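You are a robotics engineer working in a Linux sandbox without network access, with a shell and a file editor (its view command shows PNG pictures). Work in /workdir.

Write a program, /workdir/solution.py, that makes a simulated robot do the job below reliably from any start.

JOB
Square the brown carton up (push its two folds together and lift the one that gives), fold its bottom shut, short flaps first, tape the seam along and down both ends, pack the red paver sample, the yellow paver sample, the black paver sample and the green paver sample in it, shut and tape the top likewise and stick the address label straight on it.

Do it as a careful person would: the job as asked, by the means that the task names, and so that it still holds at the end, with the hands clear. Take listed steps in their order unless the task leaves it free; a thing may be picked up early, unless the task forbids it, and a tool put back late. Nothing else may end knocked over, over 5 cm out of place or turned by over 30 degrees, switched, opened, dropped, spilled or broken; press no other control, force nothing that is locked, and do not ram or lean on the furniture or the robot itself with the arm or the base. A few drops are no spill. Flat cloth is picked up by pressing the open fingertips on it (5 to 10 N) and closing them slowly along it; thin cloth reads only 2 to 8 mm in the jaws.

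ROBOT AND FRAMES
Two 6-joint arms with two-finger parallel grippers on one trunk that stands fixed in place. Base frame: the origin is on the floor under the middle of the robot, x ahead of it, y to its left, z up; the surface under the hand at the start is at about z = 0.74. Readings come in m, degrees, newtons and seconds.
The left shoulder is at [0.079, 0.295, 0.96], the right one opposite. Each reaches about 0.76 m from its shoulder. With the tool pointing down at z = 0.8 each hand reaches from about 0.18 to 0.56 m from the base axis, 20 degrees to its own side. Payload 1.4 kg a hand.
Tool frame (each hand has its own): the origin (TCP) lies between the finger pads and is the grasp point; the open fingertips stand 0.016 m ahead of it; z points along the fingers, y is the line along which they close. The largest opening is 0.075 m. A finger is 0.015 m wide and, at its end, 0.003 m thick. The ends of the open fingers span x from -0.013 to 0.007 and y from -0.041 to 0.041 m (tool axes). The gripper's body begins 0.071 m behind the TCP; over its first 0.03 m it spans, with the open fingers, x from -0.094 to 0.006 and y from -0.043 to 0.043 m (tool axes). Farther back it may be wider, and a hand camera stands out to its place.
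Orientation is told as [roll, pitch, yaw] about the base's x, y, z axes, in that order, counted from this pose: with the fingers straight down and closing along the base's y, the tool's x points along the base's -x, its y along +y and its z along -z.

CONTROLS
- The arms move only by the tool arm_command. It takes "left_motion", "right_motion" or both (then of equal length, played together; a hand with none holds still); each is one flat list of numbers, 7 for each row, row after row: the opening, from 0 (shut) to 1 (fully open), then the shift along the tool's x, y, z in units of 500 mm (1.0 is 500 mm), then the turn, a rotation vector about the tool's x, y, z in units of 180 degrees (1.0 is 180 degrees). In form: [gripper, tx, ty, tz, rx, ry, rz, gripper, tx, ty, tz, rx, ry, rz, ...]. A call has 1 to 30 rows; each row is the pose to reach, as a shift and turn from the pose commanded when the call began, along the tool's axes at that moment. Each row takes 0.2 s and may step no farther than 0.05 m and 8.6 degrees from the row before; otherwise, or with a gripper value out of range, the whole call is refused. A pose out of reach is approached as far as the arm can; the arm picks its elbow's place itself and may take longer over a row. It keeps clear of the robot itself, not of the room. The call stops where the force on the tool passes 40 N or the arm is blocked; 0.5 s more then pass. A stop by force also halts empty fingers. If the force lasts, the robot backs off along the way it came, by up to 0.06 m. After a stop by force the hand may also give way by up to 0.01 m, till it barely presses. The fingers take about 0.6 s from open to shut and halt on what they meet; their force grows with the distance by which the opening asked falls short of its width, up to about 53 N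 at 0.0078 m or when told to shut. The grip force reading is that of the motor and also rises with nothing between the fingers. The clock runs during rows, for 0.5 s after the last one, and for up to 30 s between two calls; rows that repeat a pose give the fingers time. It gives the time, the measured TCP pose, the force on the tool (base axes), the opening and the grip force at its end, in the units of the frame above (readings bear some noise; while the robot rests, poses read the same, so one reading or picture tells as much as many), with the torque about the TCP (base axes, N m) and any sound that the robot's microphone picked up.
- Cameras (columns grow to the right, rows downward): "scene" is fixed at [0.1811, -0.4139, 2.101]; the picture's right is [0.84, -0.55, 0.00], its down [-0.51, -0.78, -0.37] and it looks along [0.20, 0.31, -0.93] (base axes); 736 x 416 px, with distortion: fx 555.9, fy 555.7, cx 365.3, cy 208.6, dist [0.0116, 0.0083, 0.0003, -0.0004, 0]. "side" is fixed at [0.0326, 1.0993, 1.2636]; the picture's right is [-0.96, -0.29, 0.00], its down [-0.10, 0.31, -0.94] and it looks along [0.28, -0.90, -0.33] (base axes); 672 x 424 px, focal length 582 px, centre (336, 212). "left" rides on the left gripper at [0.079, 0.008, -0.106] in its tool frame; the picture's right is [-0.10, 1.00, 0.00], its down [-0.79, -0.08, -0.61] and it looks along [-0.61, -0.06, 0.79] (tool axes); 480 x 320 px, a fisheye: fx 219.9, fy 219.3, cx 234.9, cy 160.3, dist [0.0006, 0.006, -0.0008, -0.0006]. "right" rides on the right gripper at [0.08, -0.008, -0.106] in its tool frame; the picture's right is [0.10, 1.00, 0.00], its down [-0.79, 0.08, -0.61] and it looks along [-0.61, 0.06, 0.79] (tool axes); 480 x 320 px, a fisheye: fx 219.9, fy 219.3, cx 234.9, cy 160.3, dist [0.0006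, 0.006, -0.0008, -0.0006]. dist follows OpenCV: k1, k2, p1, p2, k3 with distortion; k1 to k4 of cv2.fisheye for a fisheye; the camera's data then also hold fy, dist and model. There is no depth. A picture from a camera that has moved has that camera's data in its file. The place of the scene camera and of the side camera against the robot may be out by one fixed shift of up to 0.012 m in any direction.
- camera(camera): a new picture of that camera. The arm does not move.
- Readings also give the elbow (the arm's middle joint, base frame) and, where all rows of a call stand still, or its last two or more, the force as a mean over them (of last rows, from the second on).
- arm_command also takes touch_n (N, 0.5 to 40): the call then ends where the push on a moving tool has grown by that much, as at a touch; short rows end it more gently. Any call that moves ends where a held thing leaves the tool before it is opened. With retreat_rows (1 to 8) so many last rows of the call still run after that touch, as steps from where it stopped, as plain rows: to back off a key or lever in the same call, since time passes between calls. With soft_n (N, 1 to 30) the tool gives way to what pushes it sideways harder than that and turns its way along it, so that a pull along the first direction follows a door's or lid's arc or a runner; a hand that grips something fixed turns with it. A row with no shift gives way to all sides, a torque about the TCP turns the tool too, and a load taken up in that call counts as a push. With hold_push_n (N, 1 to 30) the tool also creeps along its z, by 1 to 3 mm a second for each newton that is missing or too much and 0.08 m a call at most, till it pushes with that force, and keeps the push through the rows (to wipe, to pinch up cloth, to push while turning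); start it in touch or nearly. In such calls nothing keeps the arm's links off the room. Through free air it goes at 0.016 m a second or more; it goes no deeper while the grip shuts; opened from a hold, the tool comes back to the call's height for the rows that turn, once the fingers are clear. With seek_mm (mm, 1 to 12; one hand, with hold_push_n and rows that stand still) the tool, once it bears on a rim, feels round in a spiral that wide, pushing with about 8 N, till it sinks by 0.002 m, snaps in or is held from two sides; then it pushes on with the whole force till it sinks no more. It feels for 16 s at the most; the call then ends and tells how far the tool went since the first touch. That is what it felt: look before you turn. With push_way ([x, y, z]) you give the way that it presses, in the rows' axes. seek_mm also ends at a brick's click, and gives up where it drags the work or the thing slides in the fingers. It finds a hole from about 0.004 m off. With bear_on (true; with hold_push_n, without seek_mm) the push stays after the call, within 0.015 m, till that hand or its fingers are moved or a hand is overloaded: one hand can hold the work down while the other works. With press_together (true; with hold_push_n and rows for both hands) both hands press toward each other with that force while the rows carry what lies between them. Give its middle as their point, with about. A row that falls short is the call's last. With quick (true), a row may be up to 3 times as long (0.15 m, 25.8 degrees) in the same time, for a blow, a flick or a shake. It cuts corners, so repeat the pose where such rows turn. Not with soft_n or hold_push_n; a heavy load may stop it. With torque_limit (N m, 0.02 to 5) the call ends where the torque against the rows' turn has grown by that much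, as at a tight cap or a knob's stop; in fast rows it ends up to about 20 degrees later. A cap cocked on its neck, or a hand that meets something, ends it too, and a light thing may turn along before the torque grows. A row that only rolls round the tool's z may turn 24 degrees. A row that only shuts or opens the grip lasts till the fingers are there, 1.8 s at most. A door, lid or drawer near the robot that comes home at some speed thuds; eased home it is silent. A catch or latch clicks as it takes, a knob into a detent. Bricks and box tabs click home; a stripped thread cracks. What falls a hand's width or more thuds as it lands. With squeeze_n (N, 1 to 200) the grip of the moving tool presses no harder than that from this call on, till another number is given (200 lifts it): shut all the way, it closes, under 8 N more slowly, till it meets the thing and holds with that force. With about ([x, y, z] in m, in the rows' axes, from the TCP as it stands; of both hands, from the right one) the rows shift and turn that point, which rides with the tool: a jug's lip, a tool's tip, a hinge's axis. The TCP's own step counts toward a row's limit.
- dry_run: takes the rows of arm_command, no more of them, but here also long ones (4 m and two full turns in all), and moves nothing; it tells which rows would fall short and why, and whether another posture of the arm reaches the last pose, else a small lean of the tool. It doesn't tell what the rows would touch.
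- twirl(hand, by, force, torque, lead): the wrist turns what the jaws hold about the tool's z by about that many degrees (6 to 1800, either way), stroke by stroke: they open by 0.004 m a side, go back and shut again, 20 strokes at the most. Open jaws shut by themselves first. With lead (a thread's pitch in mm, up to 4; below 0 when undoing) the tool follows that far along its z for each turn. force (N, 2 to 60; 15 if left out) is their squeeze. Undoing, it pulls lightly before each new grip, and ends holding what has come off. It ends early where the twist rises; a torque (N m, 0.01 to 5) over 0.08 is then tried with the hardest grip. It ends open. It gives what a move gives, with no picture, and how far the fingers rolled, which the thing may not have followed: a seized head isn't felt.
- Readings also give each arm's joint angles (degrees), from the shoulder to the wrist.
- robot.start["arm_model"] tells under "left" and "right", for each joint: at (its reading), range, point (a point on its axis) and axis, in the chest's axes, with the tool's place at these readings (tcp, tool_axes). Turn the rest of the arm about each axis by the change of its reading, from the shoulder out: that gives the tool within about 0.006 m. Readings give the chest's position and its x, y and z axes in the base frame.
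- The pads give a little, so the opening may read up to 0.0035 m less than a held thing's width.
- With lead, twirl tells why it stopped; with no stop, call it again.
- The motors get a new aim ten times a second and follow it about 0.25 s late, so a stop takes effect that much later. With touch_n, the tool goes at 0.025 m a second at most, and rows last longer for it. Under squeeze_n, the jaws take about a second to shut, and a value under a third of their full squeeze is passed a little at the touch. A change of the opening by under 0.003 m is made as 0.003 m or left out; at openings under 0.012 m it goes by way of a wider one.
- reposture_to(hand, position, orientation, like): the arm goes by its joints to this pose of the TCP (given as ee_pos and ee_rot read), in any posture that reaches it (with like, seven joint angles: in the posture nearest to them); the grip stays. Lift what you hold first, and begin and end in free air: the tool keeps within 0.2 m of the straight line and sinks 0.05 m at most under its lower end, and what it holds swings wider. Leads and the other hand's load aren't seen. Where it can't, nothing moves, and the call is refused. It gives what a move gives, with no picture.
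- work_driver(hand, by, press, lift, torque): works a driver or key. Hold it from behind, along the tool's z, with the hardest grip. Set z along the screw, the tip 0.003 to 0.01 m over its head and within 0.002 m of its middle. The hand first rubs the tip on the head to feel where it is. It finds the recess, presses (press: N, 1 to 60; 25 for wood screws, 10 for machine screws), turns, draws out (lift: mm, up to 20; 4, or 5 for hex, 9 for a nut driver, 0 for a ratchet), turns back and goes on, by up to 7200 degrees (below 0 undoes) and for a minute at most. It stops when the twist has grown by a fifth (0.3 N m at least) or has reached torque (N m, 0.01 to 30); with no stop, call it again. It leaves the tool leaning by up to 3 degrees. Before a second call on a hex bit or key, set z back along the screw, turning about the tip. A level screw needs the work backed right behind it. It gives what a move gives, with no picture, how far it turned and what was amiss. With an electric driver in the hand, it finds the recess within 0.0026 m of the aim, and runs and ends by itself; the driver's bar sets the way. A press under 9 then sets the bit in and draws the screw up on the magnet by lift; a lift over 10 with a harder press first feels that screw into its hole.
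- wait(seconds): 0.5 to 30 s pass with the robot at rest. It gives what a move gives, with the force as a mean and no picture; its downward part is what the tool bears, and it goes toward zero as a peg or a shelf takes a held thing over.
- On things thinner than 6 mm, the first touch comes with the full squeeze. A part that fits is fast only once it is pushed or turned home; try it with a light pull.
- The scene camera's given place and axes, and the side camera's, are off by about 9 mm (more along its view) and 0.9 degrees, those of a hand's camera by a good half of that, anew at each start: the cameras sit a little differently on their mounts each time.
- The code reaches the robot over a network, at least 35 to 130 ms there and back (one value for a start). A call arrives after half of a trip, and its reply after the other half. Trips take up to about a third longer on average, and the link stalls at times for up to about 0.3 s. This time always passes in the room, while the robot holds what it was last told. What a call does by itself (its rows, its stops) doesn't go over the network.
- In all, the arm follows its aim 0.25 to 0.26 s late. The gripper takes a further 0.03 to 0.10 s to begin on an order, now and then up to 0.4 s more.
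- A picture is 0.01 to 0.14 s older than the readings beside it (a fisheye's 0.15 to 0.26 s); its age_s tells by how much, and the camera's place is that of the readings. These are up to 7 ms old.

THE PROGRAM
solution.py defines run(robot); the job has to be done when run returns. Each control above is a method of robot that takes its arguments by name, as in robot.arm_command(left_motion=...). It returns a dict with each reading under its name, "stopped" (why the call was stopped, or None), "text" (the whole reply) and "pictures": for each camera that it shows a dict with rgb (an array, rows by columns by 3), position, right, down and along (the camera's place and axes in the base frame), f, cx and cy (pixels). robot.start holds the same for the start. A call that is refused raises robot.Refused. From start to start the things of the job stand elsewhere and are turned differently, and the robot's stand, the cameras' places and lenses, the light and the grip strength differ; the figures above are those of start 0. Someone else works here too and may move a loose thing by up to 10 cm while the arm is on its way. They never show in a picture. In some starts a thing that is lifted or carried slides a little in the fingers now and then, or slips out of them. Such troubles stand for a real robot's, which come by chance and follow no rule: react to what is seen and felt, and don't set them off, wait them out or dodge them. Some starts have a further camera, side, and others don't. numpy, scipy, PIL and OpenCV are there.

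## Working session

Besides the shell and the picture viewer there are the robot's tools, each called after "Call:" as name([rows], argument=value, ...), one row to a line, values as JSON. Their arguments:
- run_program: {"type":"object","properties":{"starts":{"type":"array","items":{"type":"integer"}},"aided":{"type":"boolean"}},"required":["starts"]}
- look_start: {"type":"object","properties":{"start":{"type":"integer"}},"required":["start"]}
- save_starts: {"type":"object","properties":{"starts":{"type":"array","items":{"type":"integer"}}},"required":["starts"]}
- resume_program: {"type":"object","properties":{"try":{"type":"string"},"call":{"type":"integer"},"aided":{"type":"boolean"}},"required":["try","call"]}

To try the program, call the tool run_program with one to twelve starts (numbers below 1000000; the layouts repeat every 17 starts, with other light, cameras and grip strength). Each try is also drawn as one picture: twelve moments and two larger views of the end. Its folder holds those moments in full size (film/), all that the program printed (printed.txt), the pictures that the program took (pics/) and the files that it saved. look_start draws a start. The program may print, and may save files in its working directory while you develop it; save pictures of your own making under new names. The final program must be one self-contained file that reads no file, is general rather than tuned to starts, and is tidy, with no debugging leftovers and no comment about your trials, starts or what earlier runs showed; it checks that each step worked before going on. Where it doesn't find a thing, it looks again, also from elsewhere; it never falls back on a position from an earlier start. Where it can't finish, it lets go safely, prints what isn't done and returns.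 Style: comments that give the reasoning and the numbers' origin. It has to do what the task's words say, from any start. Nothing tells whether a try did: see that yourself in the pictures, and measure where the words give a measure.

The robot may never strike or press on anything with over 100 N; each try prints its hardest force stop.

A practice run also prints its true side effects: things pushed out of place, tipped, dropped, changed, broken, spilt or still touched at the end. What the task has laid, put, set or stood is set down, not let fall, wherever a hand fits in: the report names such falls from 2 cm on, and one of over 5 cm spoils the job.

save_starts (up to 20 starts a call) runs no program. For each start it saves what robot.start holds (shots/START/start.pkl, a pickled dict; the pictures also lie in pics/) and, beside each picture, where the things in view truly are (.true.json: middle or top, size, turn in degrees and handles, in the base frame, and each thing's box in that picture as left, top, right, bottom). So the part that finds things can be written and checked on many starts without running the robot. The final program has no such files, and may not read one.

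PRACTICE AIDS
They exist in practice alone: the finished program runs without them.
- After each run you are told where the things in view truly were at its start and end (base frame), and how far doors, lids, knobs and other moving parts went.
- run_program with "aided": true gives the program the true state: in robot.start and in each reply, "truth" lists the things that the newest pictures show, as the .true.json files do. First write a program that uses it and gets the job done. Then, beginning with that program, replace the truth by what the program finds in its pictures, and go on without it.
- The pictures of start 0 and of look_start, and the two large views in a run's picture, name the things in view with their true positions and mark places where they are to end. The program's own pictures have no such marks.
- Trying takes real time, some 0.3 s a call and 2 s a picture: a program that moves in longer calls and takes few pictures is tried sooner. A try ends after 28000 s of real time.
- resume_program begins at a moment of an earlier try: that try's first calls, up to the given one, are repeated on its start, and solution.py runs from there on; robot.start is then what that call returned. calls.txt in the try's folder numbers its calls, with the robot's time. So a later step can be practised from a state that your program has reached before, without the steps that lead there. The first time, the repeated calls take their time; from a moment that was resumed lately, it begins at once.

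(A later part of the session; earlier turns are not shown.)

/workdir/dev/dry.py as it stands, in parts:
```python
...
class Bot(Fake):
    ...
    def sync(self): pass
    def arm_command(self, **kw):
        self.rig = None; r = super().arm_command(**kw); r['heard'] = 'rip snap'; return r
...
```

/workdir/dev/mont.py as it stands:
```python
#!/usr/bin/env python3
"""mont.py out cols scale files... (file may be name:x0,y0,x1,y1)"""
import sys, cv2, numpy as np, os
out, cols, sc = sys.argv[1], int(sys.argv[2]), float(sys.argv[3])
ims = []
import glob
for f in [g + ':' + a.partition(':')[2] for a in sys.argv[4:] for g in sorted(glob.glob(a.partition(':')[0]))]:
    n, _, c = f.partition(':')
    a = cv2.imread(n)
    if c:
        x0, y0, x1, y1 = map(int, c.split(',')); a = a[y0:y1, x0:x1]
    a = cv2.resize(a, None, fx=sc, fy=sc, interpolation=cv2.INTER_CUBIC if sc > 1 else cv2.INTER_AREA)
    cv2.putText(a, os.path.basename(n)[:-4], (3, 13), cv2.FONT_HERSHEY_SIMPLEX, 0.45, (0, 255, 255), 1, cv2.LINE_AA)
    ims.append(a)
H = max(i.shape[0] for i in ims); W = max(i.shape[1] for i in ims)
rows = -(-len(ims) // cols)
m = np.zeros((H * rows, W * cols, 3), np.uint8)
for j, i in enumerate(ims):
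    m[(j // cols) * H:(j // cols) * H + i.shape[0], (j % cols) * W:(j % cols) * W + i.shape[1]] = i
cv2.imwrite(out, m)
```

Call:
run_program(starts=[174,175,176,177,178,179,180,181,182,183])

```text
start 174: the program ran to its end; ended at 1015 s after 518 calls; force stops 0; side effects: none; picture: runs/099_start174/film.png
truly, at the start (base frame, m): brown carton middle [0.415, -0.075, 0.742], turned -67.0 degrees; paver sample middle [0.292, 0.127, 0.757], turned 121.0 degrees; brown carton inside top [0.377, -0.092, 0.818], turned -67.0 degrees; paver sample middle [0.317, 0.256, 0.757], turned -134.0 degrees; paver sample middle [0.411, 0.125, 0.757], turned -91.0 degrees; paver sample middle [0.436, 0.194, 0.757], turned -84.0 degrees; address label middle [0.579, 0.165, 0.815], turned -64.0 degrees; brown carton left bottom flap middle [0.326, -0.076, 0.748], turned to 0.0 degrees (shut 90.0, open 0.0); brown carton front bottom flap middle [0.336, -0.109, 0.742], turned to 0.0 degrees (shut 90.0, open 0.0); brown carton left wall middle [0.401, -0.043, 0.748], turned to 2.0 degrees (shut 90.0, open 0.0); brown carton left top flap middle [0.477, -0.01, 0.748], turned to 0.0 degrees (shut 90.0, open 0.0); brown carton back bottom flap middle [0.395, -0.247, 0.751], turned to 0.0 degrees (shut 90.0, open 0.0); brown carton front top flap middle [0.494, -0.041, 0.742], turned to 0.0 degrees (shut 90.0, open 0.0); label feeder middle [0.602, 0.176, 0.777], turned -64.0 degrees; brown carton back wall middle [0.475, -0.213, 0.751], turned to 178.0 degrees (shut 90.0, open 0.0); brown carton right bottom flap middle [0.413, -0.278, 0.744], turned to -0.0 degrees (shut 90.0, open 0.0)
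truly, at the end (base frame, m): brown carton middle [0.476, -0.076, 0.79], turned -60.0 degrees; paver sample middle [0.476, -0.148, 0.765], turned 31.0 degrees; brown carton inside top [0.41, -0.115, 0.748], turned -60.0 degrees; paver sample middle [0.41, -0.192, 0.765], turned -152.0 degrees; paver sample middle [0.48, -0.146, 0.8], turned -150.0 degrees; paver sample middle [0.41, -0.194, 0.8], turned -150.0 degrees; address label middle [0.437, -0.102, 0.84], turned -150.0 degrees
truly, parts that move: brown carton left bottom flap turns from 90 (shut) to 0 (open) degrees: 0 at the start, -1.5 to 127 on the way, 89.7 at the end; brown carton front bottom flap turns from 90 (shut) to 0 (open) degrees: 0 at the start, -0.5 to 90.3 on the way, 90 at the end; brown carton left wall turns from 90 (shut) to 0 (open) degrees: 2 at the start, 2 to 135 on the way, 87.4 at the end; brown carton left top flap turns from 90 (shut) to 0 (open) degrees: 0 at the start, 0 to 111.4 on the way, 90 at the end; brown carton back bottom flap turns from 90 (shut) to 0 (open) degrees: 0 at the start, -21 to 90.3 on the way, 90 at the end; brown carton front top flap turns from 90 (shut) to 0 (open) degrees: 0 at the start, -3.6 to 90.3 on the way, 90.3 at the end; brown carton back wall turns from 90 (shut) to 0 (open) degrees: 178 at the start, 45 to 178 on the way, 92.6 at the end; brown carton right bottom flap turns from 90 (shut) to 0 (open) degrees: -0 at the start, -0 to 114.1 on the way, 89.7 at the end
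Done: look the table over.
Done: make room.
Done: square the carton up.
Done: stand it bottom up.
Done: fold the bottom shut.
Done: tape the bottom.
Done: turn the carton upright.
Done: pack the red paver.
Done: pack the yellow paver.
Done: pack the black paver.
Done: pack the green paver.
Done: fold the top shut.
Done: tape the top.
Done: stick the label on.
Done: put the tape gun back.

start 175: the program ran to its end; ended at 1121 s after 555 calls; force stops 1, the hardest at 40 N; side effects: none; picture: runs/099_start175/film.png
truly, at the start (base frame, m): paver sample middle [0.373, 0.096, 0.757], turned -90.0 degrees; brown carton inside top [0.454, -0.111, 0.818], turned -78.0 degrees; paver sample middle [0.248, 0.319, 0.757], turned 38.0 degrees; paver sample middle [0.344, 0.204, 0.757], turned 92.0 degrees; paver sample middle [0.242, 0.015, 0.757], turned -154.0 degrees; address label middle [0.475, 0.232, 0.815], turned -101.0 degrees; brown carton left bottom flap middle [0.407, -0.085, 0.748], turned to 0.0 degrees (shut 90.0, open 0.0); brown carton front bottom flap middle [0.411, -0.12, 0.742], turned to 0.1 degrees (shut 90.0, open 0.0); brown carton left wall middle [0.488, -0.067, 0.748], turned to 2.0 degrees (shut 90.0, open 0.0); label feeder middle [0.5, 0.227, 0.777], turned -101.0 degrees; brown carton back bottom flap middle [0.443, -0.266, 0.751], turned to 0.0 degrees (shut 90.0, open 0.0); brown carton left top flap middle [0.568, -0.05, 0.748], turned to 0.0 degrees (shut 90.0, open 0.0); brown carton front top flap middle [0.58, -0.083, 0.742], turned to 0.0 degrees (shut 90.0, open 0.0); brown carton right bottom flap middle [0.454, -0.3, 0.744], turned to -0.0 degrees (shut 90.0, open 0.0); brown carton back wall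 middle [0.527, -0.248, 0.751], turned to 178.0 degrees (shut 90.0, open 0.0); brown carton right wall middle [0.535, -0.283, 0.744], turned to 2.0 degrees (shut 90.0, open 0.0)
truly, at the end (base frame, m): brown carton middle [0.473, -0.068, 0.79], turned -54.0 degrees; paver sample middle [0.48, -0.137, 0.765], turned -143.0 degrees; brown carton inside top [0.41, -0.113, 0.748], turned -54.0 degrees; paver sample middle [0.408, -0.179, 0.764], turned 36.0 degrees; paver sample middle [0.483, -0.134, 0.8], turned 40.0 degrees; paver sample middle [0.414, -0.189, 0.8], turned -145.0 degrees; address label middle [0.438, -0.1, 0.84], turned -145.0 degrees; red tape gun middle [0.424, -0.441, 0.769], turned -4.0 degrees
truly, parts that move: brown carton left bottom flap turns from 90 (shut) to 0 (open) degrees: 0 at the start, -1.1 to 125.4 on the way, 89.7 at the end; brown carton front bottom flap turns from 90 (shut) to 0 (open) degrees: 0.1 at the start, -1.1 to 90.3 on the way, 90 at the end; brown carton left wall turns from 90 (shut) to 0 (open) degrees: 2 at the start, 2 to 135 on the way, 87.4 at the end; brown carton back bottom flap turns from 90 (shut) to 0 (open) degrees: 0 at the start, -21.5 to 90.2 on the way, 90 at the end; brown carton left top flap turns from 90 (shut) to 0 (open) degrees: 0 at the start, 0 to 110.1 on the way, 89.8 at the end; brown carton front top flap turns from 90 (shut) to 0 (open) degrees: 0 at the start, -3.6 to 90.1 on the way, 90.1 at the end; brown carton right bottom flap turns from 90 (shut) to 0 (open) degrees: -0 at the start, -0.1 to 116.8 on the way, 89.7 at the end; brown carton back wall turns from 90 (shut) to 0 (open) degrees: 178 at the start, 45 to 178 on the way, 92.6 at the end
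Done: look the table over.
Done: make room.
Done: square the carton up.
Done: stand it bottom up.
Done: fold the bottom shut.
Done: tape the bottom.
Done: turn the carton upright.
Done: pack the red paver.
Done: pack the yellow paver.
Done: pack the black paver.
Done: pack the green paver.
Done: fold the top shut.
Done: tape the top.
Done: stick the label on.
Done: put the tape gun back.

start 176: the program ran to its end; ended at 679 s after 360 calls; force stops 0; side effects: none; picture: runs/099_start176/film.png
truly, at the start (base frame, m): brown carton middle [0.504, -0.159, 0.742], turned -110.0 degrees; paver sample middle [0.539, 0.231, 0.757], turned 59.0 degrees; brown carton inside top [0.464, -0.145, 0.818], turned -110.0 degrees; paver sample middle [0.411, 0.154, 0.757], turned -96.0 degrees; paver sample middle [0.396, 0.244, 0.757], turned 97.0 degrees; paver sample middle [0.548, 0.123, 0.757], turned 46.0 degrees; address label middle [0.693, 0.14, 0.815], turned -77.0 degrees; brown carton front bottom flap middle [0.423, -0.129, 0.742], turned to 0.0 degrees (shut 90.0, open 0.0); brown carton left bottom flap middle [0.439, -0.098, 0.748], turned to 0.0 degrees (shut 90.0, open 0.0); brown carton back bottom flap middle [0.371, -0.27, 0.751], turned to 0.0 degrees (shut 90.0, open 0.0); brown carton right bottom flap middle [0.362, -0.304, 0.744], turned to -0.0 degrees (shut 90.0, open 0.0); brown carton left wall middle [0.516, -0.126, 0.748], turned to 2.0 degrees (shut 90.0, open 0.0); brown carton back wall middle [0.452, -0.3, 0.751], turned to 178.0 degrees (shut 90.0, open 0.0); brown carton left top flap middle [0.593, -0.155, 0.748], turned to 0.0 degrees (shut 90.0, open 0.0); brown carton front top flap middle [0.585,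 -0.189, 0.742], turned to 0.0 degrees (shut 90.0, open 0.0); brown carton back top flap middle [0.533, -0.33, 0.751], turned to 0.0 degrees (shut 90.0, open 0.0)
truly, at the end (base frame, m): brown carton middle [0.533, 0.077, 0.79], turned -1.0 degrees; paver sample middle [0.599, 0.013, 0.765], turned 43.0 degrees; brown carton inside top [0.533, 0.0, 0.748], turned -1.0 degrees; paver sample middle [0.546, -0.048, 0.763], turned -86.0 degrees; paver sample middle [0.59, -0.014, 0.8], turned 88.0 degrees; paver sample middle [0.605, -0.052, 0.832], turned 89.0 degrees; address label middle [0.693, 0.14, 0.815], turned -77.0 degrees; brown carton back top flap middle [0.538, -0.097, 0.871], turned to -31.5 degrees (shut 90.0, open 0.0); brown carton left top flap middle [0.423, 0.001, 0.872], turned to -1.4 degrees (shut 90.0, open 0.0); brown carton front top flap middle [0.533, 0.049, 0.864], turned to 46.4 degrees (shut 90.0, open 0.0); brown carton back wall middle [0.538, -0.077, 0.79], turned to 92.4 degrees (shut 90.0, open 0.0); brown carton left wall middle [0.424, 0.001, 0.79], turned to 87.6 degrees (shut 90.0, open 0.0); brown carton right top flap middle [0.648, -0.001, 0.872], turned to -1.3 degrees (shut 90.0, open 0.0); brown carton back bottom flap middle [0.538, -0.039, 0.742], turned to 90.0 degrees (shut 90.0, open 0.0); brown carton left bottom flap middle [0.462, 0.002, 0.745], turned to 89.7 degrees (shut 90.0, open 0.0); brown carton right wall middle [0.648, -0.001, 0.79], turned to 87.6 degrees (shut 90.0, open 0.0)
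truly, parts that move: brown carton front bottom flap turns from 90 (shut) to 0 (open) degrees: 0 at the start, -0.6 to 90.4 on the way, 90 at the end; brown carton left bottom flap turns from 90 (shut) to 0 (open) degrees: 0 at the start, -1 to 128.7 on the way, 89.7 at the end; brown carton back bottom flap turns from 90 (shut) to 0 (open) degrees: 0 at the start, -22.4 to 90.3 on the way, 90 at the end; brown carton right bottom flap turns from 90 (shut) to 0 (open) degrees: -0 at the start, -0 to 111.1 on the way, 89.7 at the end; brown carton left wall turns from 90 (shut) to 0 (open) degrees: 2 at the start, 2 to 135 on the way, 87.6 at the end; brown carton back wall turns from 90 (shut) to 0 (open) degrees: 178 at the start, 45 to 178 on the way, 92.4 at the end; brown carton left top flap turns from 90 (shut) to 0 (open) degrees: 0 at the start, -1.5 to 2.7 on the way, -1.4 at the end; brown carton front top flap turns from 90 (shut) to 0 (open) degrees: 0 at the start, -3.8 to 111 on the way, 46.4 at the end
Done: look the table over.
Done: make room.
Done: square the carton up.
Done: stand it bottom up.
Done: fold the bottom shut.
Done: tape the bottom.
Done: turn the carton upright.
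Done: pack the red paver.
Done: pack the yellow paver.
Done: pack the black paver.
Done: pack the green paver.
Stopped: the left hand cannot reach its place. Not done: fold the top shut, tape the top, stick the label on, put the tape gun back.

start 177: the program ran to its end; ended at 1105 s after 569 calls; force stops 0; side effects: none; picture: runs/099_start177/film.png
truly, at the start (base frame, m): brown carton middle [0.341, -0.108, 0.742], turned -78.0 degrees; paver sample middle [0.312, 0.133, 0.757], turned -97.0 degrees; brown carton inside top [0.299, -0.116, 0.818], turned -78.0 degrees; paver sample middle [0.291, 0.273, 0.757], turned -113.0 degrees; paver sample middle [0.411, 0.092, 0.757], turned -107.0 degrees; paver sample middle [0.383, 0.259, 0.757], turned 12.0 degrees; address label middle [0.549, 0.183, 0.815], turned -55.0 degrees; brown carton left wall middle [0.333, -0.073, 0.748], turned to 2.0 degrees (shut 90.0, open 0.0); brown carton left bottom flap middle [0.253, -0.09, 0.748], turned to 0.0 degrees (shut 90.0, open 0.0); brown carton front bottom flap middle [0.256, -0.125, 0.742], turned to 0.0 degrees (shut 90.0, open 0.0); brown carton left top flap middle [0.414, -0.057, 0.748], turned to 0.0 degrees (shut 90.0, open 0.0); brown carton front top flap middle [0.425, -0.09, 0.742], turned to 0.0 degrees (shut 90.0, open 0.0); brown carton back wall middle [0.371, -0.254, 0.751], turned to 178.0 degrees (shut 90.0, open 0.0); brown carton back bottom flap middle [0.287, -0.272, 0.751], turned to 0.0 degrees (shut 90.0, open 0.0); brown carton back top flap middle [0.456, -0.237, 0.751], turned to 0.0 degrees (shut 90.0, open 0.0); brown carton right wall middle [0.378, -0.289, 0.744], turned to 2.0 degrees (shut 90.0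, open 0.0)
truly, at the end (base frame, m): brown carton middle [0.468, -0.066, 0.79], turned -56.0 degrees; paver sample middle [0.479, -0.141, 0.765], turned -146.0 degrees; brown carton inside top [0.405, -0.11, 0.748], turned -56.0 degrees; paver sample middle [0.4, -0.175, 0.764], turned -147.0 degrees; paver sample middle [0.471, -0.131, 0.8], turned -145.0 degrees; paver sample middle [0.408, -0.19, 0.8], turned 33.0 degrees; address label middle [0.43, -0.093, 0.84], turned -145.0 degrees
truly, parts that move: brown carton left wall turns from 90 (shut) to 0 (open) degrees: 2 at the start, 2 to 135 on the way, 87.4 at the end; brown carton left bottom flap turns from 90 (shut) to 0 (open) degrees: 0 at the start, 0 to 112.6 on the way, 89.7 at the end; brown carton front bottom flap turns from 90 (shut) to 0 (open) degrees: 0 at the start, -0.6 to 90.3 on the way, 90 at the end; brown carton left top flap turns from 90 (shut) to 0 (open) degrees: 0 at the start, 0 to 110 on the way, 90 at the end; brown carton front top flap turns from 90 (shut) to 0 (open) degrees: 0 at the start, -3.5 to 90.3 on the way, 90.3 at the end; brown carton back wall turns from 90 (shut) to 0 (open) degrees: 178 at the start, 45 to 178 on the way, 92.6 at the end; brown carton back bottom flap turns from 90 (shut) to 0 (open) degrees: 0 at the start, -21.3 to 90.3 on the way, 90 at the end; brown carton back top flap turns from 90 (shut) to 0 (open) degrees: 0 at the start, -1.4 to 90.3 on the way, 90.1 at the end
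Done: look the table over.
Done: make room.
Done: square the carton up.
Done: stand it bottom up.
Done: fold the bottom shut.
Done: tape the bottom.
Done: turn the carton upright.
Done: pack the red paver.
Done: pack the yellow paver.
Done: pack the black paver.
Done: pack the green paver.
Done: fold the top shut.
Done: tape the top.
Done: stick the label on.
Done: put the tape gun back.

start 178: the program ran to its end; ended at 1039 s after 519 calls; force stops 0; side effects: none; picture: runs/099_start178/film.png
truly, at the start (base frame, m): paver sample middle [0.499, 0.28, 0.757], turned 89.0 degrees; brown carton inside top [0.468, -0.075, 0.818], turned -90.0 degrees; paver sample middle [0.38, 0.112, 0.757], turned -178.0 degrees; paver sample middle [0.499, 0.099, 0.757], turned 18.0 degrees; paver sample middle [0.613, 0.28, 0.757], turned -70.0 degrees; address label middle [0.63, 0.17, 0.815], turned -90.0 degrees; brown carton left bottom flap middle [0.428, -0.04, 0.748], turned to 0.0 degrees (shut 90.0, open 0.0); brown carton front bottom flap middle [0.424, -0.075, 0.742], turned to 0.0 degrees (shut 90.0, open 0.0); brown carton back bottom flap middle [0.424, -0.225, 0.751], turned to 0.0 degrees (shut 90.0, open 0.0); brown carton left wall middle [0.51, -0.04, 0.748], turned to 2.0 degrees (shut 90.0, open 0.0); brown carton right bottom flap middle [0.428, -0.26, 0.744], turned to -0.0 degrees (shut 90.0, open 0.0); brown carton back wall middle [0.51, -0.225, 0.751], turned to 178.0 degrees (shut 90.0, open 0.0); brown carton right wall middle [0.51, -0.26, 0.744], turned to 2.0 degrees (shut 90.0, open 0.0); brown carton left top flap middle [0.592, -0.04, 0.748], turned to 0.0 degrees (shut 90.0, open 0.0); label feeder middle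 [0.656, 0.17, 0.777], turned -90.0 degrees; brown carton front top flap middle [0.596, -0.075, 0.742], turned to 0.0 degrees (shut 90.0, open 0.0)
truly, at the end (base frame, m): brown carton middle [0.488, -0.077, 0.79], turned -57.0 degrees; paver sample middle [0.491, -0.148, 0.765], turned 34.0 degrees; brown carton inside top [0.424, -0.119, 0.748], turned -57.0 degrees; paver sample middle [0.425, -0.194, 0.765], turned -150.0 degrees; paver sample middle [0.493, -0.15, 0.8], turned 34.0 degrees; paver sample middle [0.424, -0.195, 0.8], turned -145.0 degrees; address label middle [0.45, -0.102, 0.84], turned -147.0 degrees
truly, parts that move: brown carton left bottom flap turns from 90 (shut) to 0 (open) degrees: 0 at the start, -1 to 128.4 on the way, 89.7 at the end; brown carton front bottom flap turns from 90 (shut) to 0 (open) degrees: 0 at the start, -0.8 to 90.3 on the way, 90 at the end; brown carton back bottom flap turns from 90 (shut) to 0 (open) degrees: 0 at the start, -21.4 to 90.3 on the way, 90 at the end; brown carton left wall turns from 90 (shut) to 0 (open) degrees: 2 at the start, 2 to 135 on the way, 88.2 at the end; brown carton right bottom flap turns from 90 (shut) to 0 (open) degrees: -0 at the start, -0 to 116 on the way, 89.7 at the end; brown carton back wall turns from 90 (shut) to 0 (open) degrees: 178 at the start, 45 to 178 on the way, 91.8 at the end; brown carton right wall turns from 90 (shut) to 0 (open) degrees: 2 at the start, 2 to 135 on the way, 88.2 at the end; brown carton left top flap turns from 90 (shut) to 0 (open) degrees: 0 at the start, 0 to 106.5 on the way, 90 at the end
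Done: look the table over.
Done: make room.
Done: square the carton up.
Done: stand it bottom up.
Done: fold the bottom shut.
Done: tape the bottom.
Done: turn the carton upright.
Done: pack the red paver.
Done: pack the yellow paver.
Done: pack the black paver.
Done: pack the green paver.
Done: fold the top shut.
Done: tape the top.
Done: stick the label on.
Done: put the tape gun back.

start 179: the program ran to its end; ended at 1001 s after 494 calls; force stops 0; side effects: none; picture: runs/099_start179/film.png
truly, at the start (base frame, m): brown carton middle [0.41, -0.025, 0.742], turned -90.0 degrees; paver sample middle [0.312, 0.151, 0.757], turned -53.0 degrees; brown carton inside top [0.368, -0.025, 0.818], turned -90.0 degrees; paver sample middle [0.493, 0.338, 0.757], turned -121.0 degrees; paver sample middle [0.422, 0.204, 0.757], turned -15.0 degrees; paver sample middle [0.299, 0.344, 0.757], turned 126.0 degrees; address label middle [0.53, 0.22, 0.815], turned -90.0 degrees; brown carton left bottom flap middle [0.328, 0.01, 0.748], turned to 0.0 degrees (shut 90.0, open 0.0); brown carton front bottom flap middle [0.324, -0.025, 0.742], turned to 0.0 degrees (shut 90.0, open 0.0); brown carton left wall middle [0.41, 0.01, 0.748], turned to 2.0 degrees (shut 90.0, open 0.0); brown carton back bottom flap middle [0.324, -0.175, 0.751], turned to 0.0 degrees (shut 90.0, open 0.0); brown carton right bottom flap middle [0.328, -0.21, 0.744], turned to -0.0 degrees (shut 90.0, open 0.0); brown carton back wall middle [0.41, -0.175, 0.751], turned to 178.0 degrees (shut 90.0, open 0.0); brown carton left top flap middle [0.492, 0.01, 0.748], turned to 0.0 degrees (shut 90.0, open 0.0); brown carton front top flap middle [0.496, -0.025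, 0.742], turned to 0.0 degrees (shut 90.0, open 0.0); brown carton right wall middle [0.41, -0.21, 0.744], turned to 2.0 degrees (shut 90.0, open 0.0)
truly, at the end (base frame, m): brown carton middle [0.472, -0.066, 0.79], turned -55.0 degrees; paver sample middle [0.482, -0.138, 0.765], turned -144.0 degrees; brown carton inside top [0.409, -0.11, 0.748], turned -55.0 degrees; paver sample middle [0.417, -0.19, 0.765], turned -147.0 degrees; paver sample middle [0.479, -0.136, 0.8], turned -145.0 degrees; paver sample middle [0.415, -0.188, 0.8], turned 38.0 degrees; address label middle [0.435, -0.095, 0.84], turned -145.0 degrees; red tape gun middle [0.437, -0.428, 0.769], turned 10.0 degrees
truly, parts that move: brown carton left bottom flap turns from 90 (shut) to 0 (open) degrees: 0 at the start, 0 to 122.9 on the way, 89.7 at the end; brown carton front bottom flap turns from 90 (shut) to 0 (open) degrees: 0 at the start, -1.3 to 90.3 on the way, 90 at the end; brown carton left wall turns from 90 (shut) to 0 (open) degrees: 2 at the start, 2 to 135 on the way, 87.4 at the end; brown carton back bottom flap turns from 90 (shut) to 0 (open) degrees: 0 at the start, -20 to 90.3 on the way, 90 at the end; brown carton right bottom flap turns from 90 (shut) to 0 (open) degrees: -0 at the start, -0 to 116 on the way, 89.7 at the end; brown carton back wall turns from 90 (shut) to 0 (open) degrees: 178 at the start, 45 to 178 on the way, 92.6 at the end; brown carton left top flap turns from 90 (shut) to 0 (open) degrees: 0 at the start, 0 to 107.3 on the way, 90 at the end; brown carton front top flap turns from 90 (shut) to 0 (open) degrees: 0 at the start, -4.3 to 90.3 on the way, 90.3 at the end
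Done: look the table over.
Done: make room.
Done: square the carton up.
Done: stand it bottom up.
Done: fold the bottom shut.
Done: tape the bottom.
Done: turn the carton upright.
Done: pack the red paver.
Done: pack the yellow paver.
Done: pack the black paver.
Done: pack the green paver.
Done: fold the top shut.
Done: tape the top.
Done: stick the label on.
Done: put the tape gun back.

start 180: the program ran to its end; ended at 968 s after 481 calls; force stops 0; side effects: none; picture: runs/099_start180/film.png
truly, at the start (base frame, m): brown carton middle [0.345, -0.13, 0.742], turned -76.0 degrees; paver sample middle [0.298, 0.094, 0.757], turned -58.0 degrees; brown carton inside top [0.304, -0.14, 0.818], turned -76.0 degrees; paver sample middle [0.438, 0.194, 0.757], turned -41.0 degrees; paver sample middle [0.427, 0.085, 0.757], turned 20.0 degrees; paver sample middle [0.404, 0.294, 0.757], turned 11.0 degrees; address label middle [0.533, 0.087, 0.815], turned -87.0 degrees; brown carton left bottom flap middle [0.256, -0.115, 0.748], turned to 0.0 degrees (shut 90.0, open 0.0); brown carton left wall middle [0.337, -0.096, 0.748], turned to 2.0 degrees (shut 90.0, open 0.0); brown carton front bottom flap middle [0.261, -0.15, 0.742], turned to 0.0 degrees (shut 90.0, open 0.0); brown carton left top flap middle [0.417, -0.076, 0.748], turned to 0.0 degrees (shut 90.0, open 0.0); brown carton front top flap middle [0.429, -0.109, 0.742], turned to 0.0 degrees (shut 90.0, open 0.0); brown carton back bottom flap middle [0.296, -0.296, 0.751], turned to 0.0 degrees (shut 90.0, open 0.0); brown carton back wall middle [0.38, -0.275, 0.751], turned to 178.0 degrees (shut 90.0, open 0.0); label feeder middle [0.559, 0.088, 0.777], turned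 -87.0 degrees; brown carton back top flap middle [0.464, -0.255, 0.751], turned to 0.0 degrees (shut 90.0, open 0.0)
truly, at the end (base frame, m): brown carton middle [0.482, -0.061, 0.79], turned -56.0 degrees; paver sample middle [0.488, -0.134, 0.765], turned 28.0 degrees; brown carton inside top [0.418, -0.104, 0.748], turned -56.0 degrees; paver sample middle [0.419, -0.179, 0.765], turned -149.0 degrees; paver sample middle [0.491, -0.136, 0.8], turned 34.0 degrees; paver sample middle [0.422, -0.18, 0.8], turned 34.0 degrees; address label middle [0.442, -0.089, 0.84], turned -147.0 degrees; red tape gun middle [0.44, -0.5, 0.769], turned -12.0 degrees
truly, parts that move: brown carton left bottom flap turns from 90 (shut) to 0 (open) degrees: 0 at the start, 0 to 108.7 on the way, 89.7 at the end; brown carton left wall turns from 90 (shut) to 0 (open) degrees: 2 at the start, 2 to 135 on the way, 88 at the end; brown carton front bottom flap turns from 90 (shut) to 0 (open) degrees: 0 at the start, -0.5 to 90.3 on the way, 90 at the end; brown carton left top flap turns from 90 (shut) to 0 (open) degrees: 0 at the start, 0 to 105.8 on the way, 90 at the end; brown carton front top flap turns from 90 (shut) to 0 (open) degrees: 0 at the start, -2.8 to 90.3 on the way, 90.3 at the end; brown carton back bottom flap turns from 90 (shut) to 0 (open) degrees: 0 at the start, -20.8 to 90.3 on the way, 90 at the end; brown carton back wall turns from 90 (shut) to 0 (open) degrees: 178 at the start, 45 to 178 on the way, 92 at the end; brown carton back top flap turns from 90 (shut) to 0 (open) degrees: 0 at the start, -1.4 to 90.3 on the way, 90.1 at the end
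Done: look the table over.
Done: make room.
Done: square the carton up.
Done: stand it bottom up.
Done: fold the bottom shut.
Done: tape the bottom.
Done: turn the carton upright.
Done: pack the red paver.
Done: pack the yellow paver.
Done: pack the black paver.
Done: pack the green paver.
Done: fold the top shut.
Done: tape the top.
Done: stick the label on.
Done: put the tape gun back.

start 181: the program ran to its end; ended at 957 s after 468 calls; force stops 0; side effects: none; picture: runs/099_start181/film.png
truly, at the start (base frame, m): brown carton middle [0.489, -0.1, 0.742], turned -66.0 degrees; paver sample middle [0.386, 0.129, 0.757], turned 28.0 degrees; brown carton inside top [0.45, -0.117, 0.818], turned -66.0 degrees; paver sample middle [0.51, 0.339, 0.757], turned 62.0 degrees; paver sample middle [0.461, 0.241, 0.757], turned 148.0 degrees; paver sample middle [0.346, 0.229, 0.757], turned -84.0 degrees; address label middle [0.598, 0.168, 0.815], turned -88.0 degrees; brown carton left bottom flap middle [0.399, -0.101, 0.748], turned to 0.0 degrees (shut 90.0, open 0.0); brown carton front bottom flap middle [0.41, -0.134, 0.742], turned to 0.0 degrees (shut 90.0, open 0.0); brown carton left wall middle [0.475, -0.067, 0.748], turned to 2.0 degrees (shut 90.0, open 0.0); brown carton left top flap middle [0.55, -0.034, 0.748], turned to 0.0 degrees (shut 90.0, open 0.0); label feeder middle [0.624, 0.169, 0.777], turned -88.0 degrees; brown carton back bottom flap middle [0.47, -0.272, 0.751], turned to 0.0 degrees (shut 90.0, open 0.0); brown carton front top flap middle [0.568, -0.065, 0.742], turned to 0.0 degrees (shut 90.0, open 0.0); brown carton right bottom flap middle [0.488, -0.302, 0.744], turned to -0.0 degrees (shut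 90.0, open 0.0); brown carton back wall middle [0.549, -0.237, 0.751], turned to 178.0 degrees (shut 90.0, open 0.0)
truly, at the end (base frame, m): brown carton middle [0.484, -0.072, 0.79], turned -58.0 degrees; paver sample middle [0.491, -0.148, 0.765], turned 30.0 degrees; brown carton inside top [0.419, -0.112, 0.748], turned -58.0 degrees; paver sample middle [0.418, -0.19, 0.765], turned 30.0 degrees; paver sample middle [0.49, -0.144, 0.8], turned 34.0 degrees; paver sample middle [0.412, -0.193, 0.8], turned -155.0 degrees; address label middle [0.447, -0.097, 0.84], turned -148.0 degrees
truly, parts that move: brown carton left bottom flap turns from 90 (shut) to 0 (open) degrees: 0 at the start, -0.5 to 122.5 on the way, 89.7 at the end; brown carton front bottom flap turns from 90 (shut) to 0 (open) degrees: 0 at the start, -0.7 to 90.3 on the way, 90 at the end; brown carton left wall turns from 90 (shut) to 0 (open) degrees: 2 at the start, 2 to 135 on the way, 88 at the end; brown carton left top flap turns from 90 (shut) to 0 (open) degrees: 0 at the start, 0 to 106.4 on the way, 89.9 at the end; brown carton back bottom flap turns from 90 (shut) to 0 (open) degrees: 0 at the start, -21.3 to 90.3 on the way, 90 at the end; brown carton front top flap turns from 90 (shut) to 0 (open) degrees: 0 at the start, -3.5 to 90.3 on the way, 90.2 at the end; brown carton right bottom flap turns from 90 (shut) to 0 (open) degrees: -0 at the start, -0 to 115.8 on the way, 89.7 at the end; brown carton back wall turns from 90 (shut) to 0 (open) degrees: 178 at the start, 45 to 178 on the way, 92 at the end
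Done: look the table over.
Done: make room.
Done: square the carton up.
Done: stand it bottom up.
Done: fold the bottom shut.
Done: tape the bottom.
Done: turn the carton upright.
Done: pack the red paver.
Done: pack the yellow paver.
Done: pack the black paver.
Done: pack the green paver.
Done: fold the top shut.
Done: tape the top.
Done: stick the label on.
Done: put the tape gun back.

start 182: the program ran to its end; ended at 978 s after 500 calls; force stops 0; side effects: none; picture: runs/099_start182/film.png
truly, at the start (base frame, m): brown carton middle [0.51, -0.075, 0.742], turned -90.0 degrees; paver sample middle [0.38, 0.082, 0.757], turned 131.0 degrees; brown carton inside top [0.468, -0.075, 0.818], turned -90.0 degrees; paver sample middle [0.362, 0.248, 0.757], turned 7.0 degrees; paver sample middle [0.477, 0.109, 0.757], turned 24.0 degrees; paver sample middle [0.483, 0.239, 0.757], turned 40.0 degrees; address label middle [0.63, 0.17, 0.815], turned -90.0 degrees; brown carton left bottom flap middle [0.428, -0.04, 0.748], turned to 0.0 degrees (shut 90.0, open 0.0); brown carton front bottom flap middle [0.424, -0.075, 0.742], turned to 0.0 degrees (shut 90.0, open 0.0); brown carton back bottom flap middle [0.424, -0.225, 0.751], turned to 0.0 degrees (shut 90.0, open 0.0); brown carton left wall middle [0.51, -0.04, 0.748], turned to 2.0 degrees (shut 90.0, open 0.0); brown carton right bottom flap middle [0.428, -0.26, 0.744], turned to -0.0 degrees (shut 90.0, open 0.0); brown carton back wall middle [0.51, -0.225, 0.751], turned to 178.0 degrees (shut 90.0, open 0.0); label feeder middle [0.656, 0.17, 0.777], turned -90.0 degrees; brown carton left top flap middle [0.592, -0.04, 0.748], turned to 0.0 degrees (shut 90.0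, open 0.0); brown carton front top flap middle [0.596, -0.075, 0.742], turned to 0.0 degrees (shut 90.0, open 0.0)
truly, at the end (base frame, m): brown carton middle [0.49, -0.085, 0.79], turned -58.0 degrees; paver sample middle [0.495, -0.159, 0.765], turned 34.0 degrees; brown carton inside top [0.425, -0.126, 0.748], turned -58.0 degrees; paver sample middle [0.425, -0.199, 0.765], turned 33.0 degrees; paver sample middle [0.494, -0.159, 0.8], turned 30.0 degrees; paver sample middle [0.429, -0.202, 0.8], turned 32.0 degrees; address label middle [0.452, -0.11, 0.84], turned -148.0 degrees
truly, parts that move: brown carton left bottom flap turns from 90 (shut) to 0 (open) degrees: 0 at the start, -0.8 to 127.8 on the way, 89.7 at the end; brown carton front bottom flap turns from 90 (shut) to 0 (open) degrees: 0 at the start, -1.1 to 90.3 on the way, 90 at the end; brown carton back bottom flap turns from 90 (shut) to 0 (open) degrees: 0 at the start, -20.8 to 90.3 on the way, 90 at the end; brown carton left wall turns from 90 (shut) to 0 (open) degrees: 2 at the start, 2 to 135 on the way, 88 at the end; brown carton right bottom flap turns from 90 (shut) to 0 (open) degrees: -0 at the start, -0 to 116.4 on the way, 89.7 at the end; brown carton back wall turns from 90 (shut) to 0 (open) degrees: 178 at the start, 45 to 178 on the way, 92 at the end; brown carton left top flap turns from 90 (shut) to 0 (open) degrees: 0 at the start, 0 to 113.2 on the way, 90 at the end; brown carton front top flap turns from 90 (shut) to 0 (open) degrees: 0 at the start, -2.8 to 90.3 on the way, 90.3 at the end
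Done: look the table over.
Done: make room.
Done: square the carton up.
Done: stand it bottom up.
Done: fold the bottom shut.
Done: tape the bottom.
Done: turn the carton upright.
Done: pack the red paver.
Done: pack the yellow paver.
Done: pack the black paver.
Done: pack the green paver.
Done: fold the top shut.
Done: tape the top.
Done: stick the label on.
Done: put the tape gun back.

start 183: the program ran to its end; ended at 964 s after 484 calls; force stops 0; side effects: none; picture: runs/099_start183/film.png
truly, at the start (base frame, m): brown carton middle [0.4, -0.084, 0.742], turned -107.0 degrees; paver sample middle [0.291, 0.103, 0.757], turned -2.0 degrees; brown carton inside top [0.36, -0.072, 0.818], turned -107.0 degrees; paver sample middle [0.285, 0.258, 0.757], turned 114.0 degrees; paver sample middle [0.39, 0.111, 0.757], turned 134.0 degrees; paver sample middle [0.392, 0.269, 0.757], turned 55.0 degrees; address label middle [0.599, 0.132, 0.815], turned -91.0 degrees; brown carton left bottom flap middle [0.331, -0.027, 0.748], turned to 0.0 degrees (shut 90.0, open 0.0); brown carton front bottom flap middle [0.317, -0.06, 0.742], turned to 0.0 degrees (shut 90.0, open 0.0); brown carton back bottom flap middle [0.275, -0.203, 0.751], turned to 0.0 degrees (shut 90.0, open 0.0); brown carton left wall middle [0.41, -0.05, 0.748], turned to 2.0 degrees (shut 90.0, open 0.0); brown carton back wall middle [0.357, -0.228, 0.751], turned to 178.0 degrees (shut 90.0, open 0.0); brown carton left top flap middle [0.489, -0.074, 0.748], turned to 0.0 degrees (shut 90.0, open 0.0); brown carton front top flap middle [0.483, -0.109, 0.742], turned to 0.0 degrees (shut 90.0, open 0.0); brown carton back top flap middle [0.44, -0.252,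 0.751], turned to 0.0 degrees (shut 90.0, open 0.0); label feeder middle [0.625, 0.131, 0.777], turned -91.0 degrees
truly, at the end (base frame, m): brown carton middle [0.467, -0.072, 0.79], turned -54.0 degrees; paver sample middle [0.477, -0.147, 0.765], turned 40.0 degrees; brown carton inside top [0.405, -0.117, 0.748], turned -54.0 degrees; paver sample middle [0.417, -0.202, 0.765], turned 40.0 degrees; paver sample middle [0.48, -0.143, 0.8], turned 36.0 degrees; paver sample middle [0.41, -0.197, 0.8], turned 38.0 degrees; address label middle [0.436, -0.095, 0.84], turned -142.0 degrees
truly, parts that move: brown carton left bottom flap turns from 90 (shut) to 0 (open) degrees: 0 at the start, -1.1 to 123.2 on the way, 89.7 at the end; brown carton front bottom flap turns from 90 (shut) to 0 (open) degrees: 0 at the start, -0.6 to 90.3 on the way, 90 at the end; brown carton back bottom flap turns from 90 (shut) to 0 (open) degrees: 0 at the start, -20.7 to 90.3 on the way, 90 at the end; brown carton left wall turns from 90 (shut) to 0 (open) degrees: 2 at the start, 2 to 135 on the way, 87.4 at the end; brown carton back wall turns from 90 (shut) to 0 (open) degrees: 178 at the start, 45 to 178 on the way, 92.6 at the end; brown carton left top flap turns from 90 (shut) to 0 (open) degrees: 0 at the start, 0 to 108.1 on the way, 90 at the end; brown carton front top flap turns from 90 (shut) to 0 (open) degrees: 0 at the start, -4 to 90.3 on the way, 90.3 at the end; brown carton back top flap turns from 90 (shut) to 0 (open) degrees: 0 at the start, -1.3 to 90.3 on the way, 90.1 at the end
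Done: look the table over.
Done: make room.
Done: square the carton up.
Done: stand it bottom up.
Done: fold the bottom shut.
Done: tape the bottom.
Done: turn the carton upright.
Done: pack the red paver.
Done: pack the yellow paver.
Done: pack the black paver.
Done: pack the green paver.
Done: fold the top shut.
Done: tape the top.
Done: stick the label on.
Done: put the tape gun back.
```

```bash
cd /workdir; python - <<'EOF'
import cv2, glob, numpy as np
out=[]
for s in (174,175,177,178,179,180,181,182,183):
    n=sorted(glob.glob(f'runs/099_start{s}/film/*.png'))[-1]
    im=cv2.imread(n)
    # centre the crop on the brown carton
    b,g,r=[im[...,i].astype(float)+1 for i in range(3)]
    m=((r/g>1.15)&(r/g<1.5)&(g/b>1.25)&(r>70)).astype(np.uint8)
    m=cv2.morphologyEx(m,cv2.MORPH_CLOSE,np.ones((7,7)))
    k,lab,st,c=cv2.connectedComponentsWithStats(m)
    i=1+np.argmax(st[1:,4]); x,y=c[i].astype(int)
    p=cv2.copyMakeBorder(im,100,100,100,100,cv2.BORDER_CONSTANT)[y+35:y+165,x+20:x+180]
    p=cv2.resize(p,None,fx=3,fy=3,interpolation=cv2.INTER_CUBIC); cv2.putText(p,str(s),(4,20),0,0.7,(0,255,255),2); out.append(p)
cv2.imwrite('v/a.png',np.vstack([np.hstack(out[i:i+3]) for i in (0,3,6)]))
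EOF
ls runs/099_start176/pics | grep -v json | tail -40 | tr '\n' ' '; sed -n 285,360p runs/099_start176/calls.txt | tr '\n' ';' | sed 's/arm_command/A/g'
```

```text
239_scene.png 240_left.png 248_scene.png 249_left.png 250_right.png 255_scene.png 257_scene.png 258_left.png 260_scene.png 261_left.png 271_scene.png 273_scene.png 283_scene.png 284_scene.png 286_scene.png 287_left.png 301_scene.png 302_left.png 304_scene.png 305_left.png 314_scene.png 316_scene.png 324_scene.png 327_scene.png 328_left.png 330_scene.png 331_left.png 339_scene.png 341_scene.png 351_scene.png 353_scene.png 354_left.png 356_scene.png 357_left.png 359_scene.png 360_left.png 370_scene.png 372_scene.png 383_scene.png 384_left.png 285 562.6 s camera;286 564.6 s A;287 565.9 s A;288 569.1 s A;289 570.5 s A;290 574.8 s A;291 576.1 s A;292 579.1 s A;293 579.1 s camera;294 583.8 s A;295 584.6 s reposture_to;296 584.7 s camera;297 584.8 s camera;298 586.8 s A;299 586.9 s camera;300 587.0 s camera;301 588.9 s A;302 590.3 s A;303 591.6 s A;304 593.4 s A;305 594.8 s A;306 596.7 s A;307 598.5 s A;308 598.5 s camera;309 603.6 s A;310 603.6 s camera;311 605.0 s A;312 606.3 s A;313 607.7 s A;314 610.5 s A;315 611.8 s A;316 613.2 s A;317 615.3 s A;318 616.6 s A;319 619.8 s A;320 619.8 s camera;321 624.0 s A;322 624.0 s camera;323 624.1 s camera;324 627.3 s A;325 627.4 s camera;326 627.4 s camera;327 630.6 s A;328 630.7 s camera;329 630.8 s camera;330 634.1 s A;331 635.3 s A;332 636.7 s A;333 638.0 s A;334 639.8 s A;335 641.2 s A;336 642.5 s A;337 644.1 s A;338 646.0 s A;339 646.1 s camera;340 651.6 s A;341 651.7 s camera;342 653.0 s A;343 654.6 s A;344 656.0 s A;345 658.8 s A;346 660.1 s A;347 661.5 s A;348 663.5 s A;349 664.8 s A;350 667.8 s A;351 669.7 s A;352 669.7 s camera;353 669.8 s camera;354 671.3 s A;355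 672.5 s A;356 673.6 s A;357 675.0 s A;358 676.5 s A;359 677.9 s A;360 678.7 s reposture_to;
```

View /workdir/v/a.png

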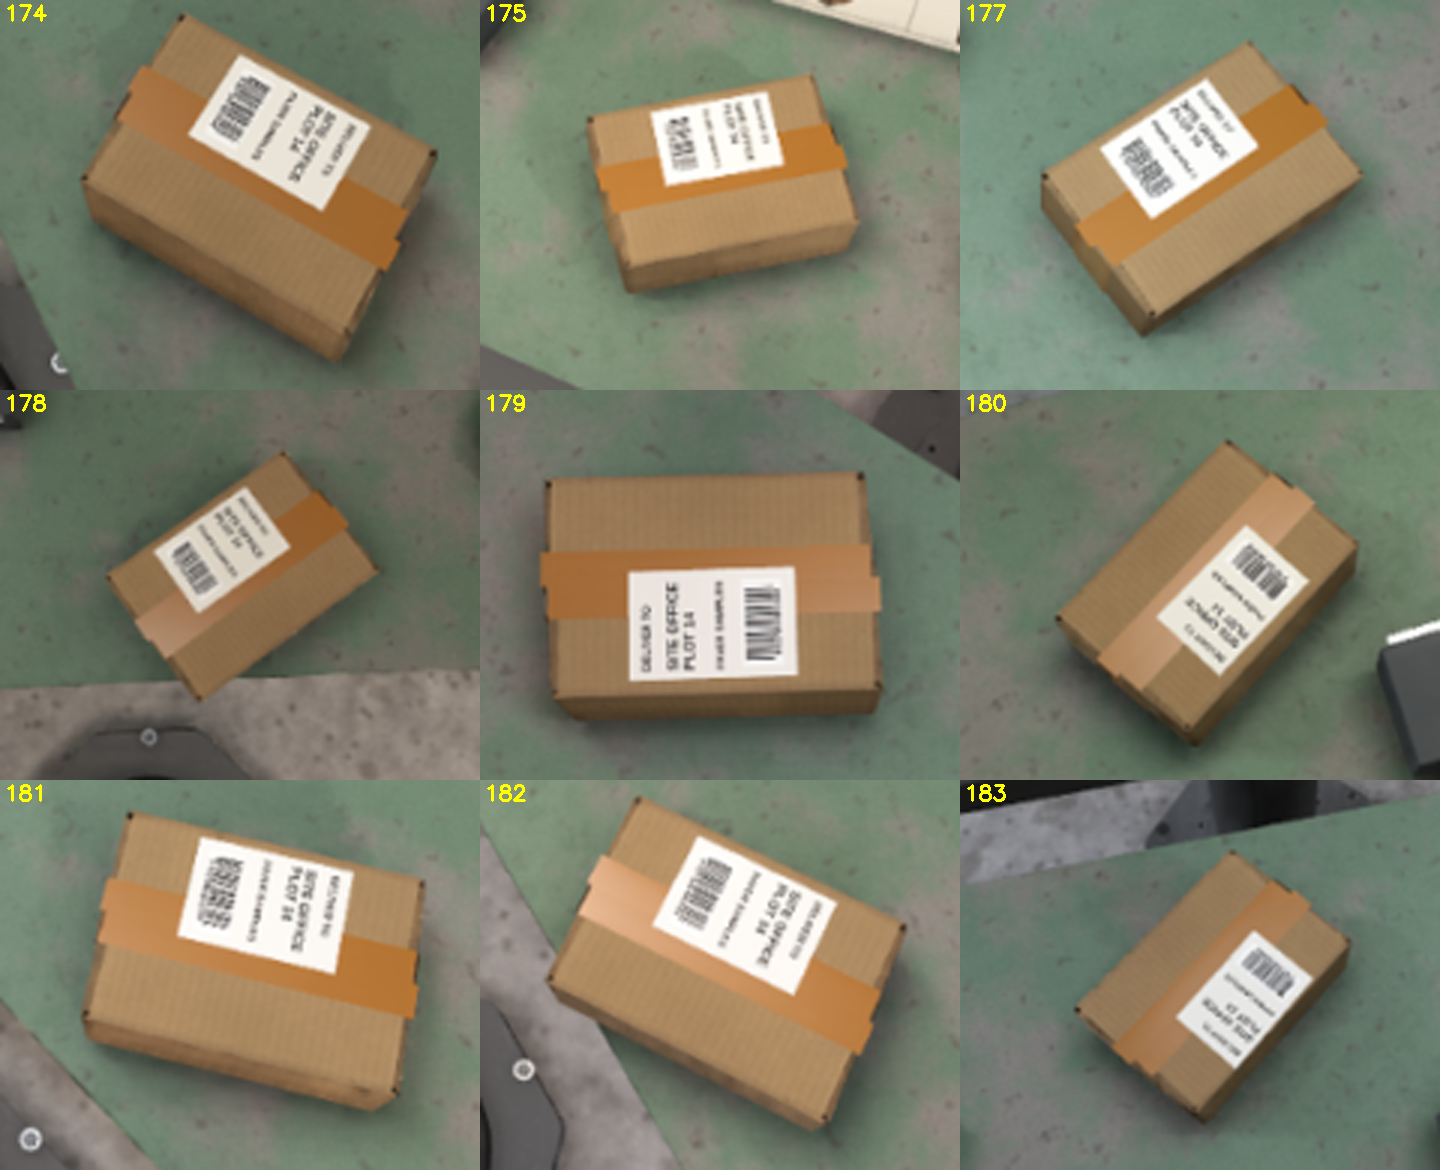

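View /workdir/runs/099_start176/film.png

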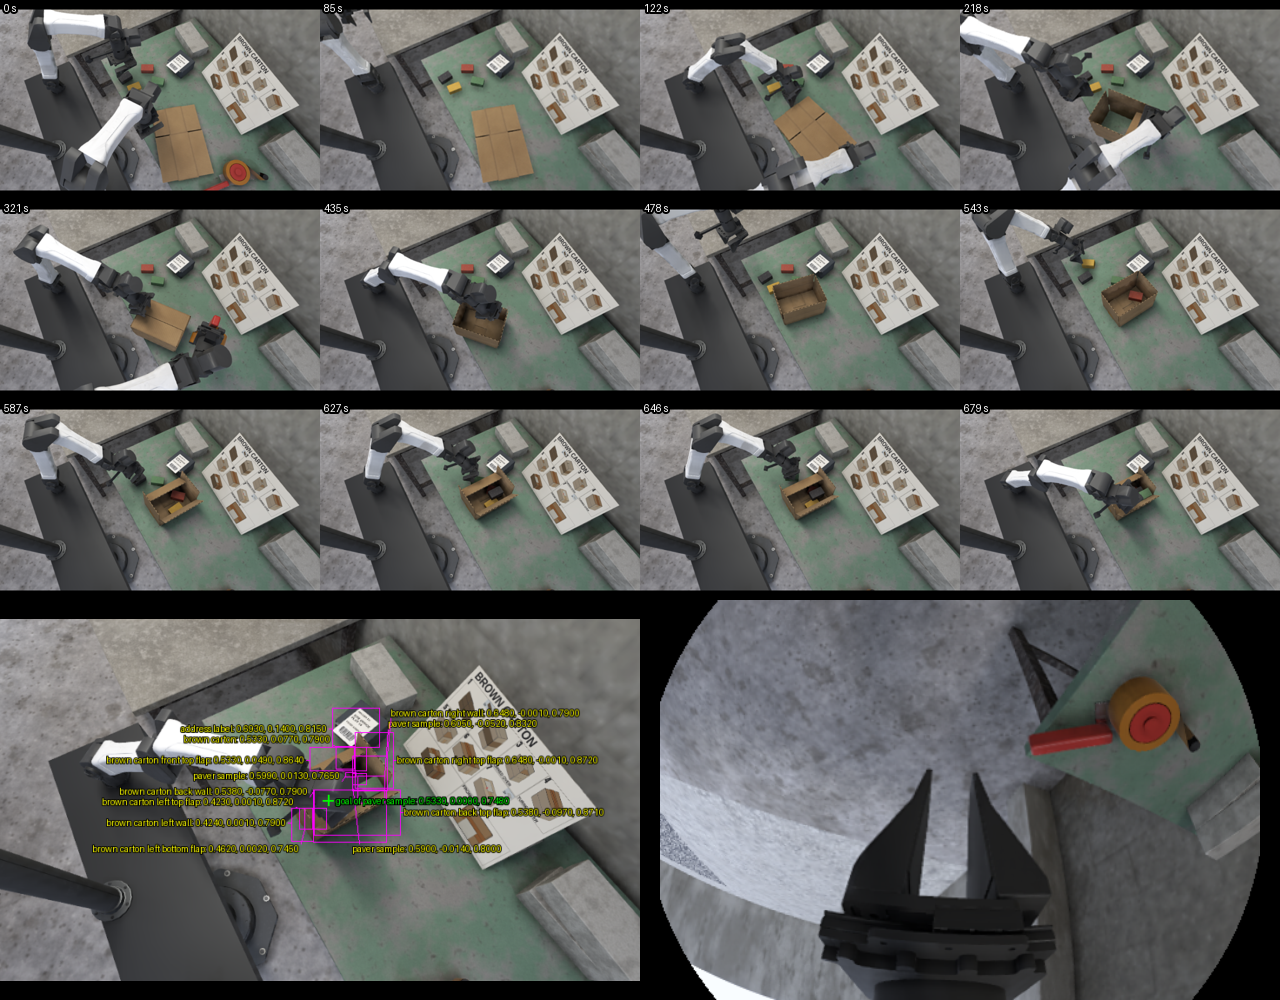

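```bash
cd /workdir; python dev/mont.py v/a.png 4 0.8 "runs/099_start176/pics/2[3-8][0-9]_scene.png:100,0,620,330" "runs/099_start176/pics/30[0-9]_scene.png:100,0,620,330"  "runs/099_start176/pics/31[0-9]_scene.png:100,0,620,330"; python dev/mont.py v/b.png 4 0.8 "runs/099_start176/pics/2[3-8][0-9]_left.png"; sed -n 205,285p runs/099_start176/calls.txt | tr '\n' ';' | sed 's/arm_command/A/g'
```

```text
205 423.7 s A;206 428.5 s A;207 435.1 s A;208 435.2 s camera;209 435.2 s camera;210 441.8 s A;211 446.9 s A;212 448.0 s A;213 449.5 s A;214 450.9 s A;215 452.6 s A;216 455.4 s A;217 455.5 s camera;218 455.6 s camera;219 455.6 s camera;220 460.7 s A;221 466.9 s A;222 468.8 s A;223 470.2 s A;224 470.2 s camera;225 474.9 s A;226 474.9 s camera;227 475.0 s camera;228 478.0 s A;229 478.1 s camera;230 478.1 s camera;231 481.0 s A;232 482.2 s A;233 483.5 s A;234 484.9 s A;235 486.6 s A;236 488.0 s A;237 489.4 s A;238 490.9 s A;239 492.7 s A;240 492.8 s camera;241 497.4 s A;242 497.5 s camera;243 499.0 s A;244 500.4 s A;245 501.8 s A;246 504.9 s A;247 506.3 s A;248 507.6 s A;249 509.4 s A;250 510.8 s A;251 514.1 s A;252 514.2 s camera;253 514.3 s camera;254 519.5 s A;255 519.5 s camera;256 519.6 s camera;257 521.0 s A;258 522.4 s A;259 523.7 s A;260 525.5 s A;261 526.8 s A;262 528.2 s A;263 529.8 s A;264 531.5 s A;265 536.0 s A;266 537.4 s A;267 539.8 s A;268 541.2 s A;269 543.0 s A;270 543.0 s camera;271 543.1 s camera;272 544.5 s A;273 544.6 s camera;274 544.7 s camera;275 546.1 s A;276 547.4 s A;277 548.8 s A;278 550.6 s A;279 551.9 s A;280 553.4 s A;281 554.9 s A;282 556.7 s A;283 556.8 s camera;284 562.6 s A;285 562.6 s camera;
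```

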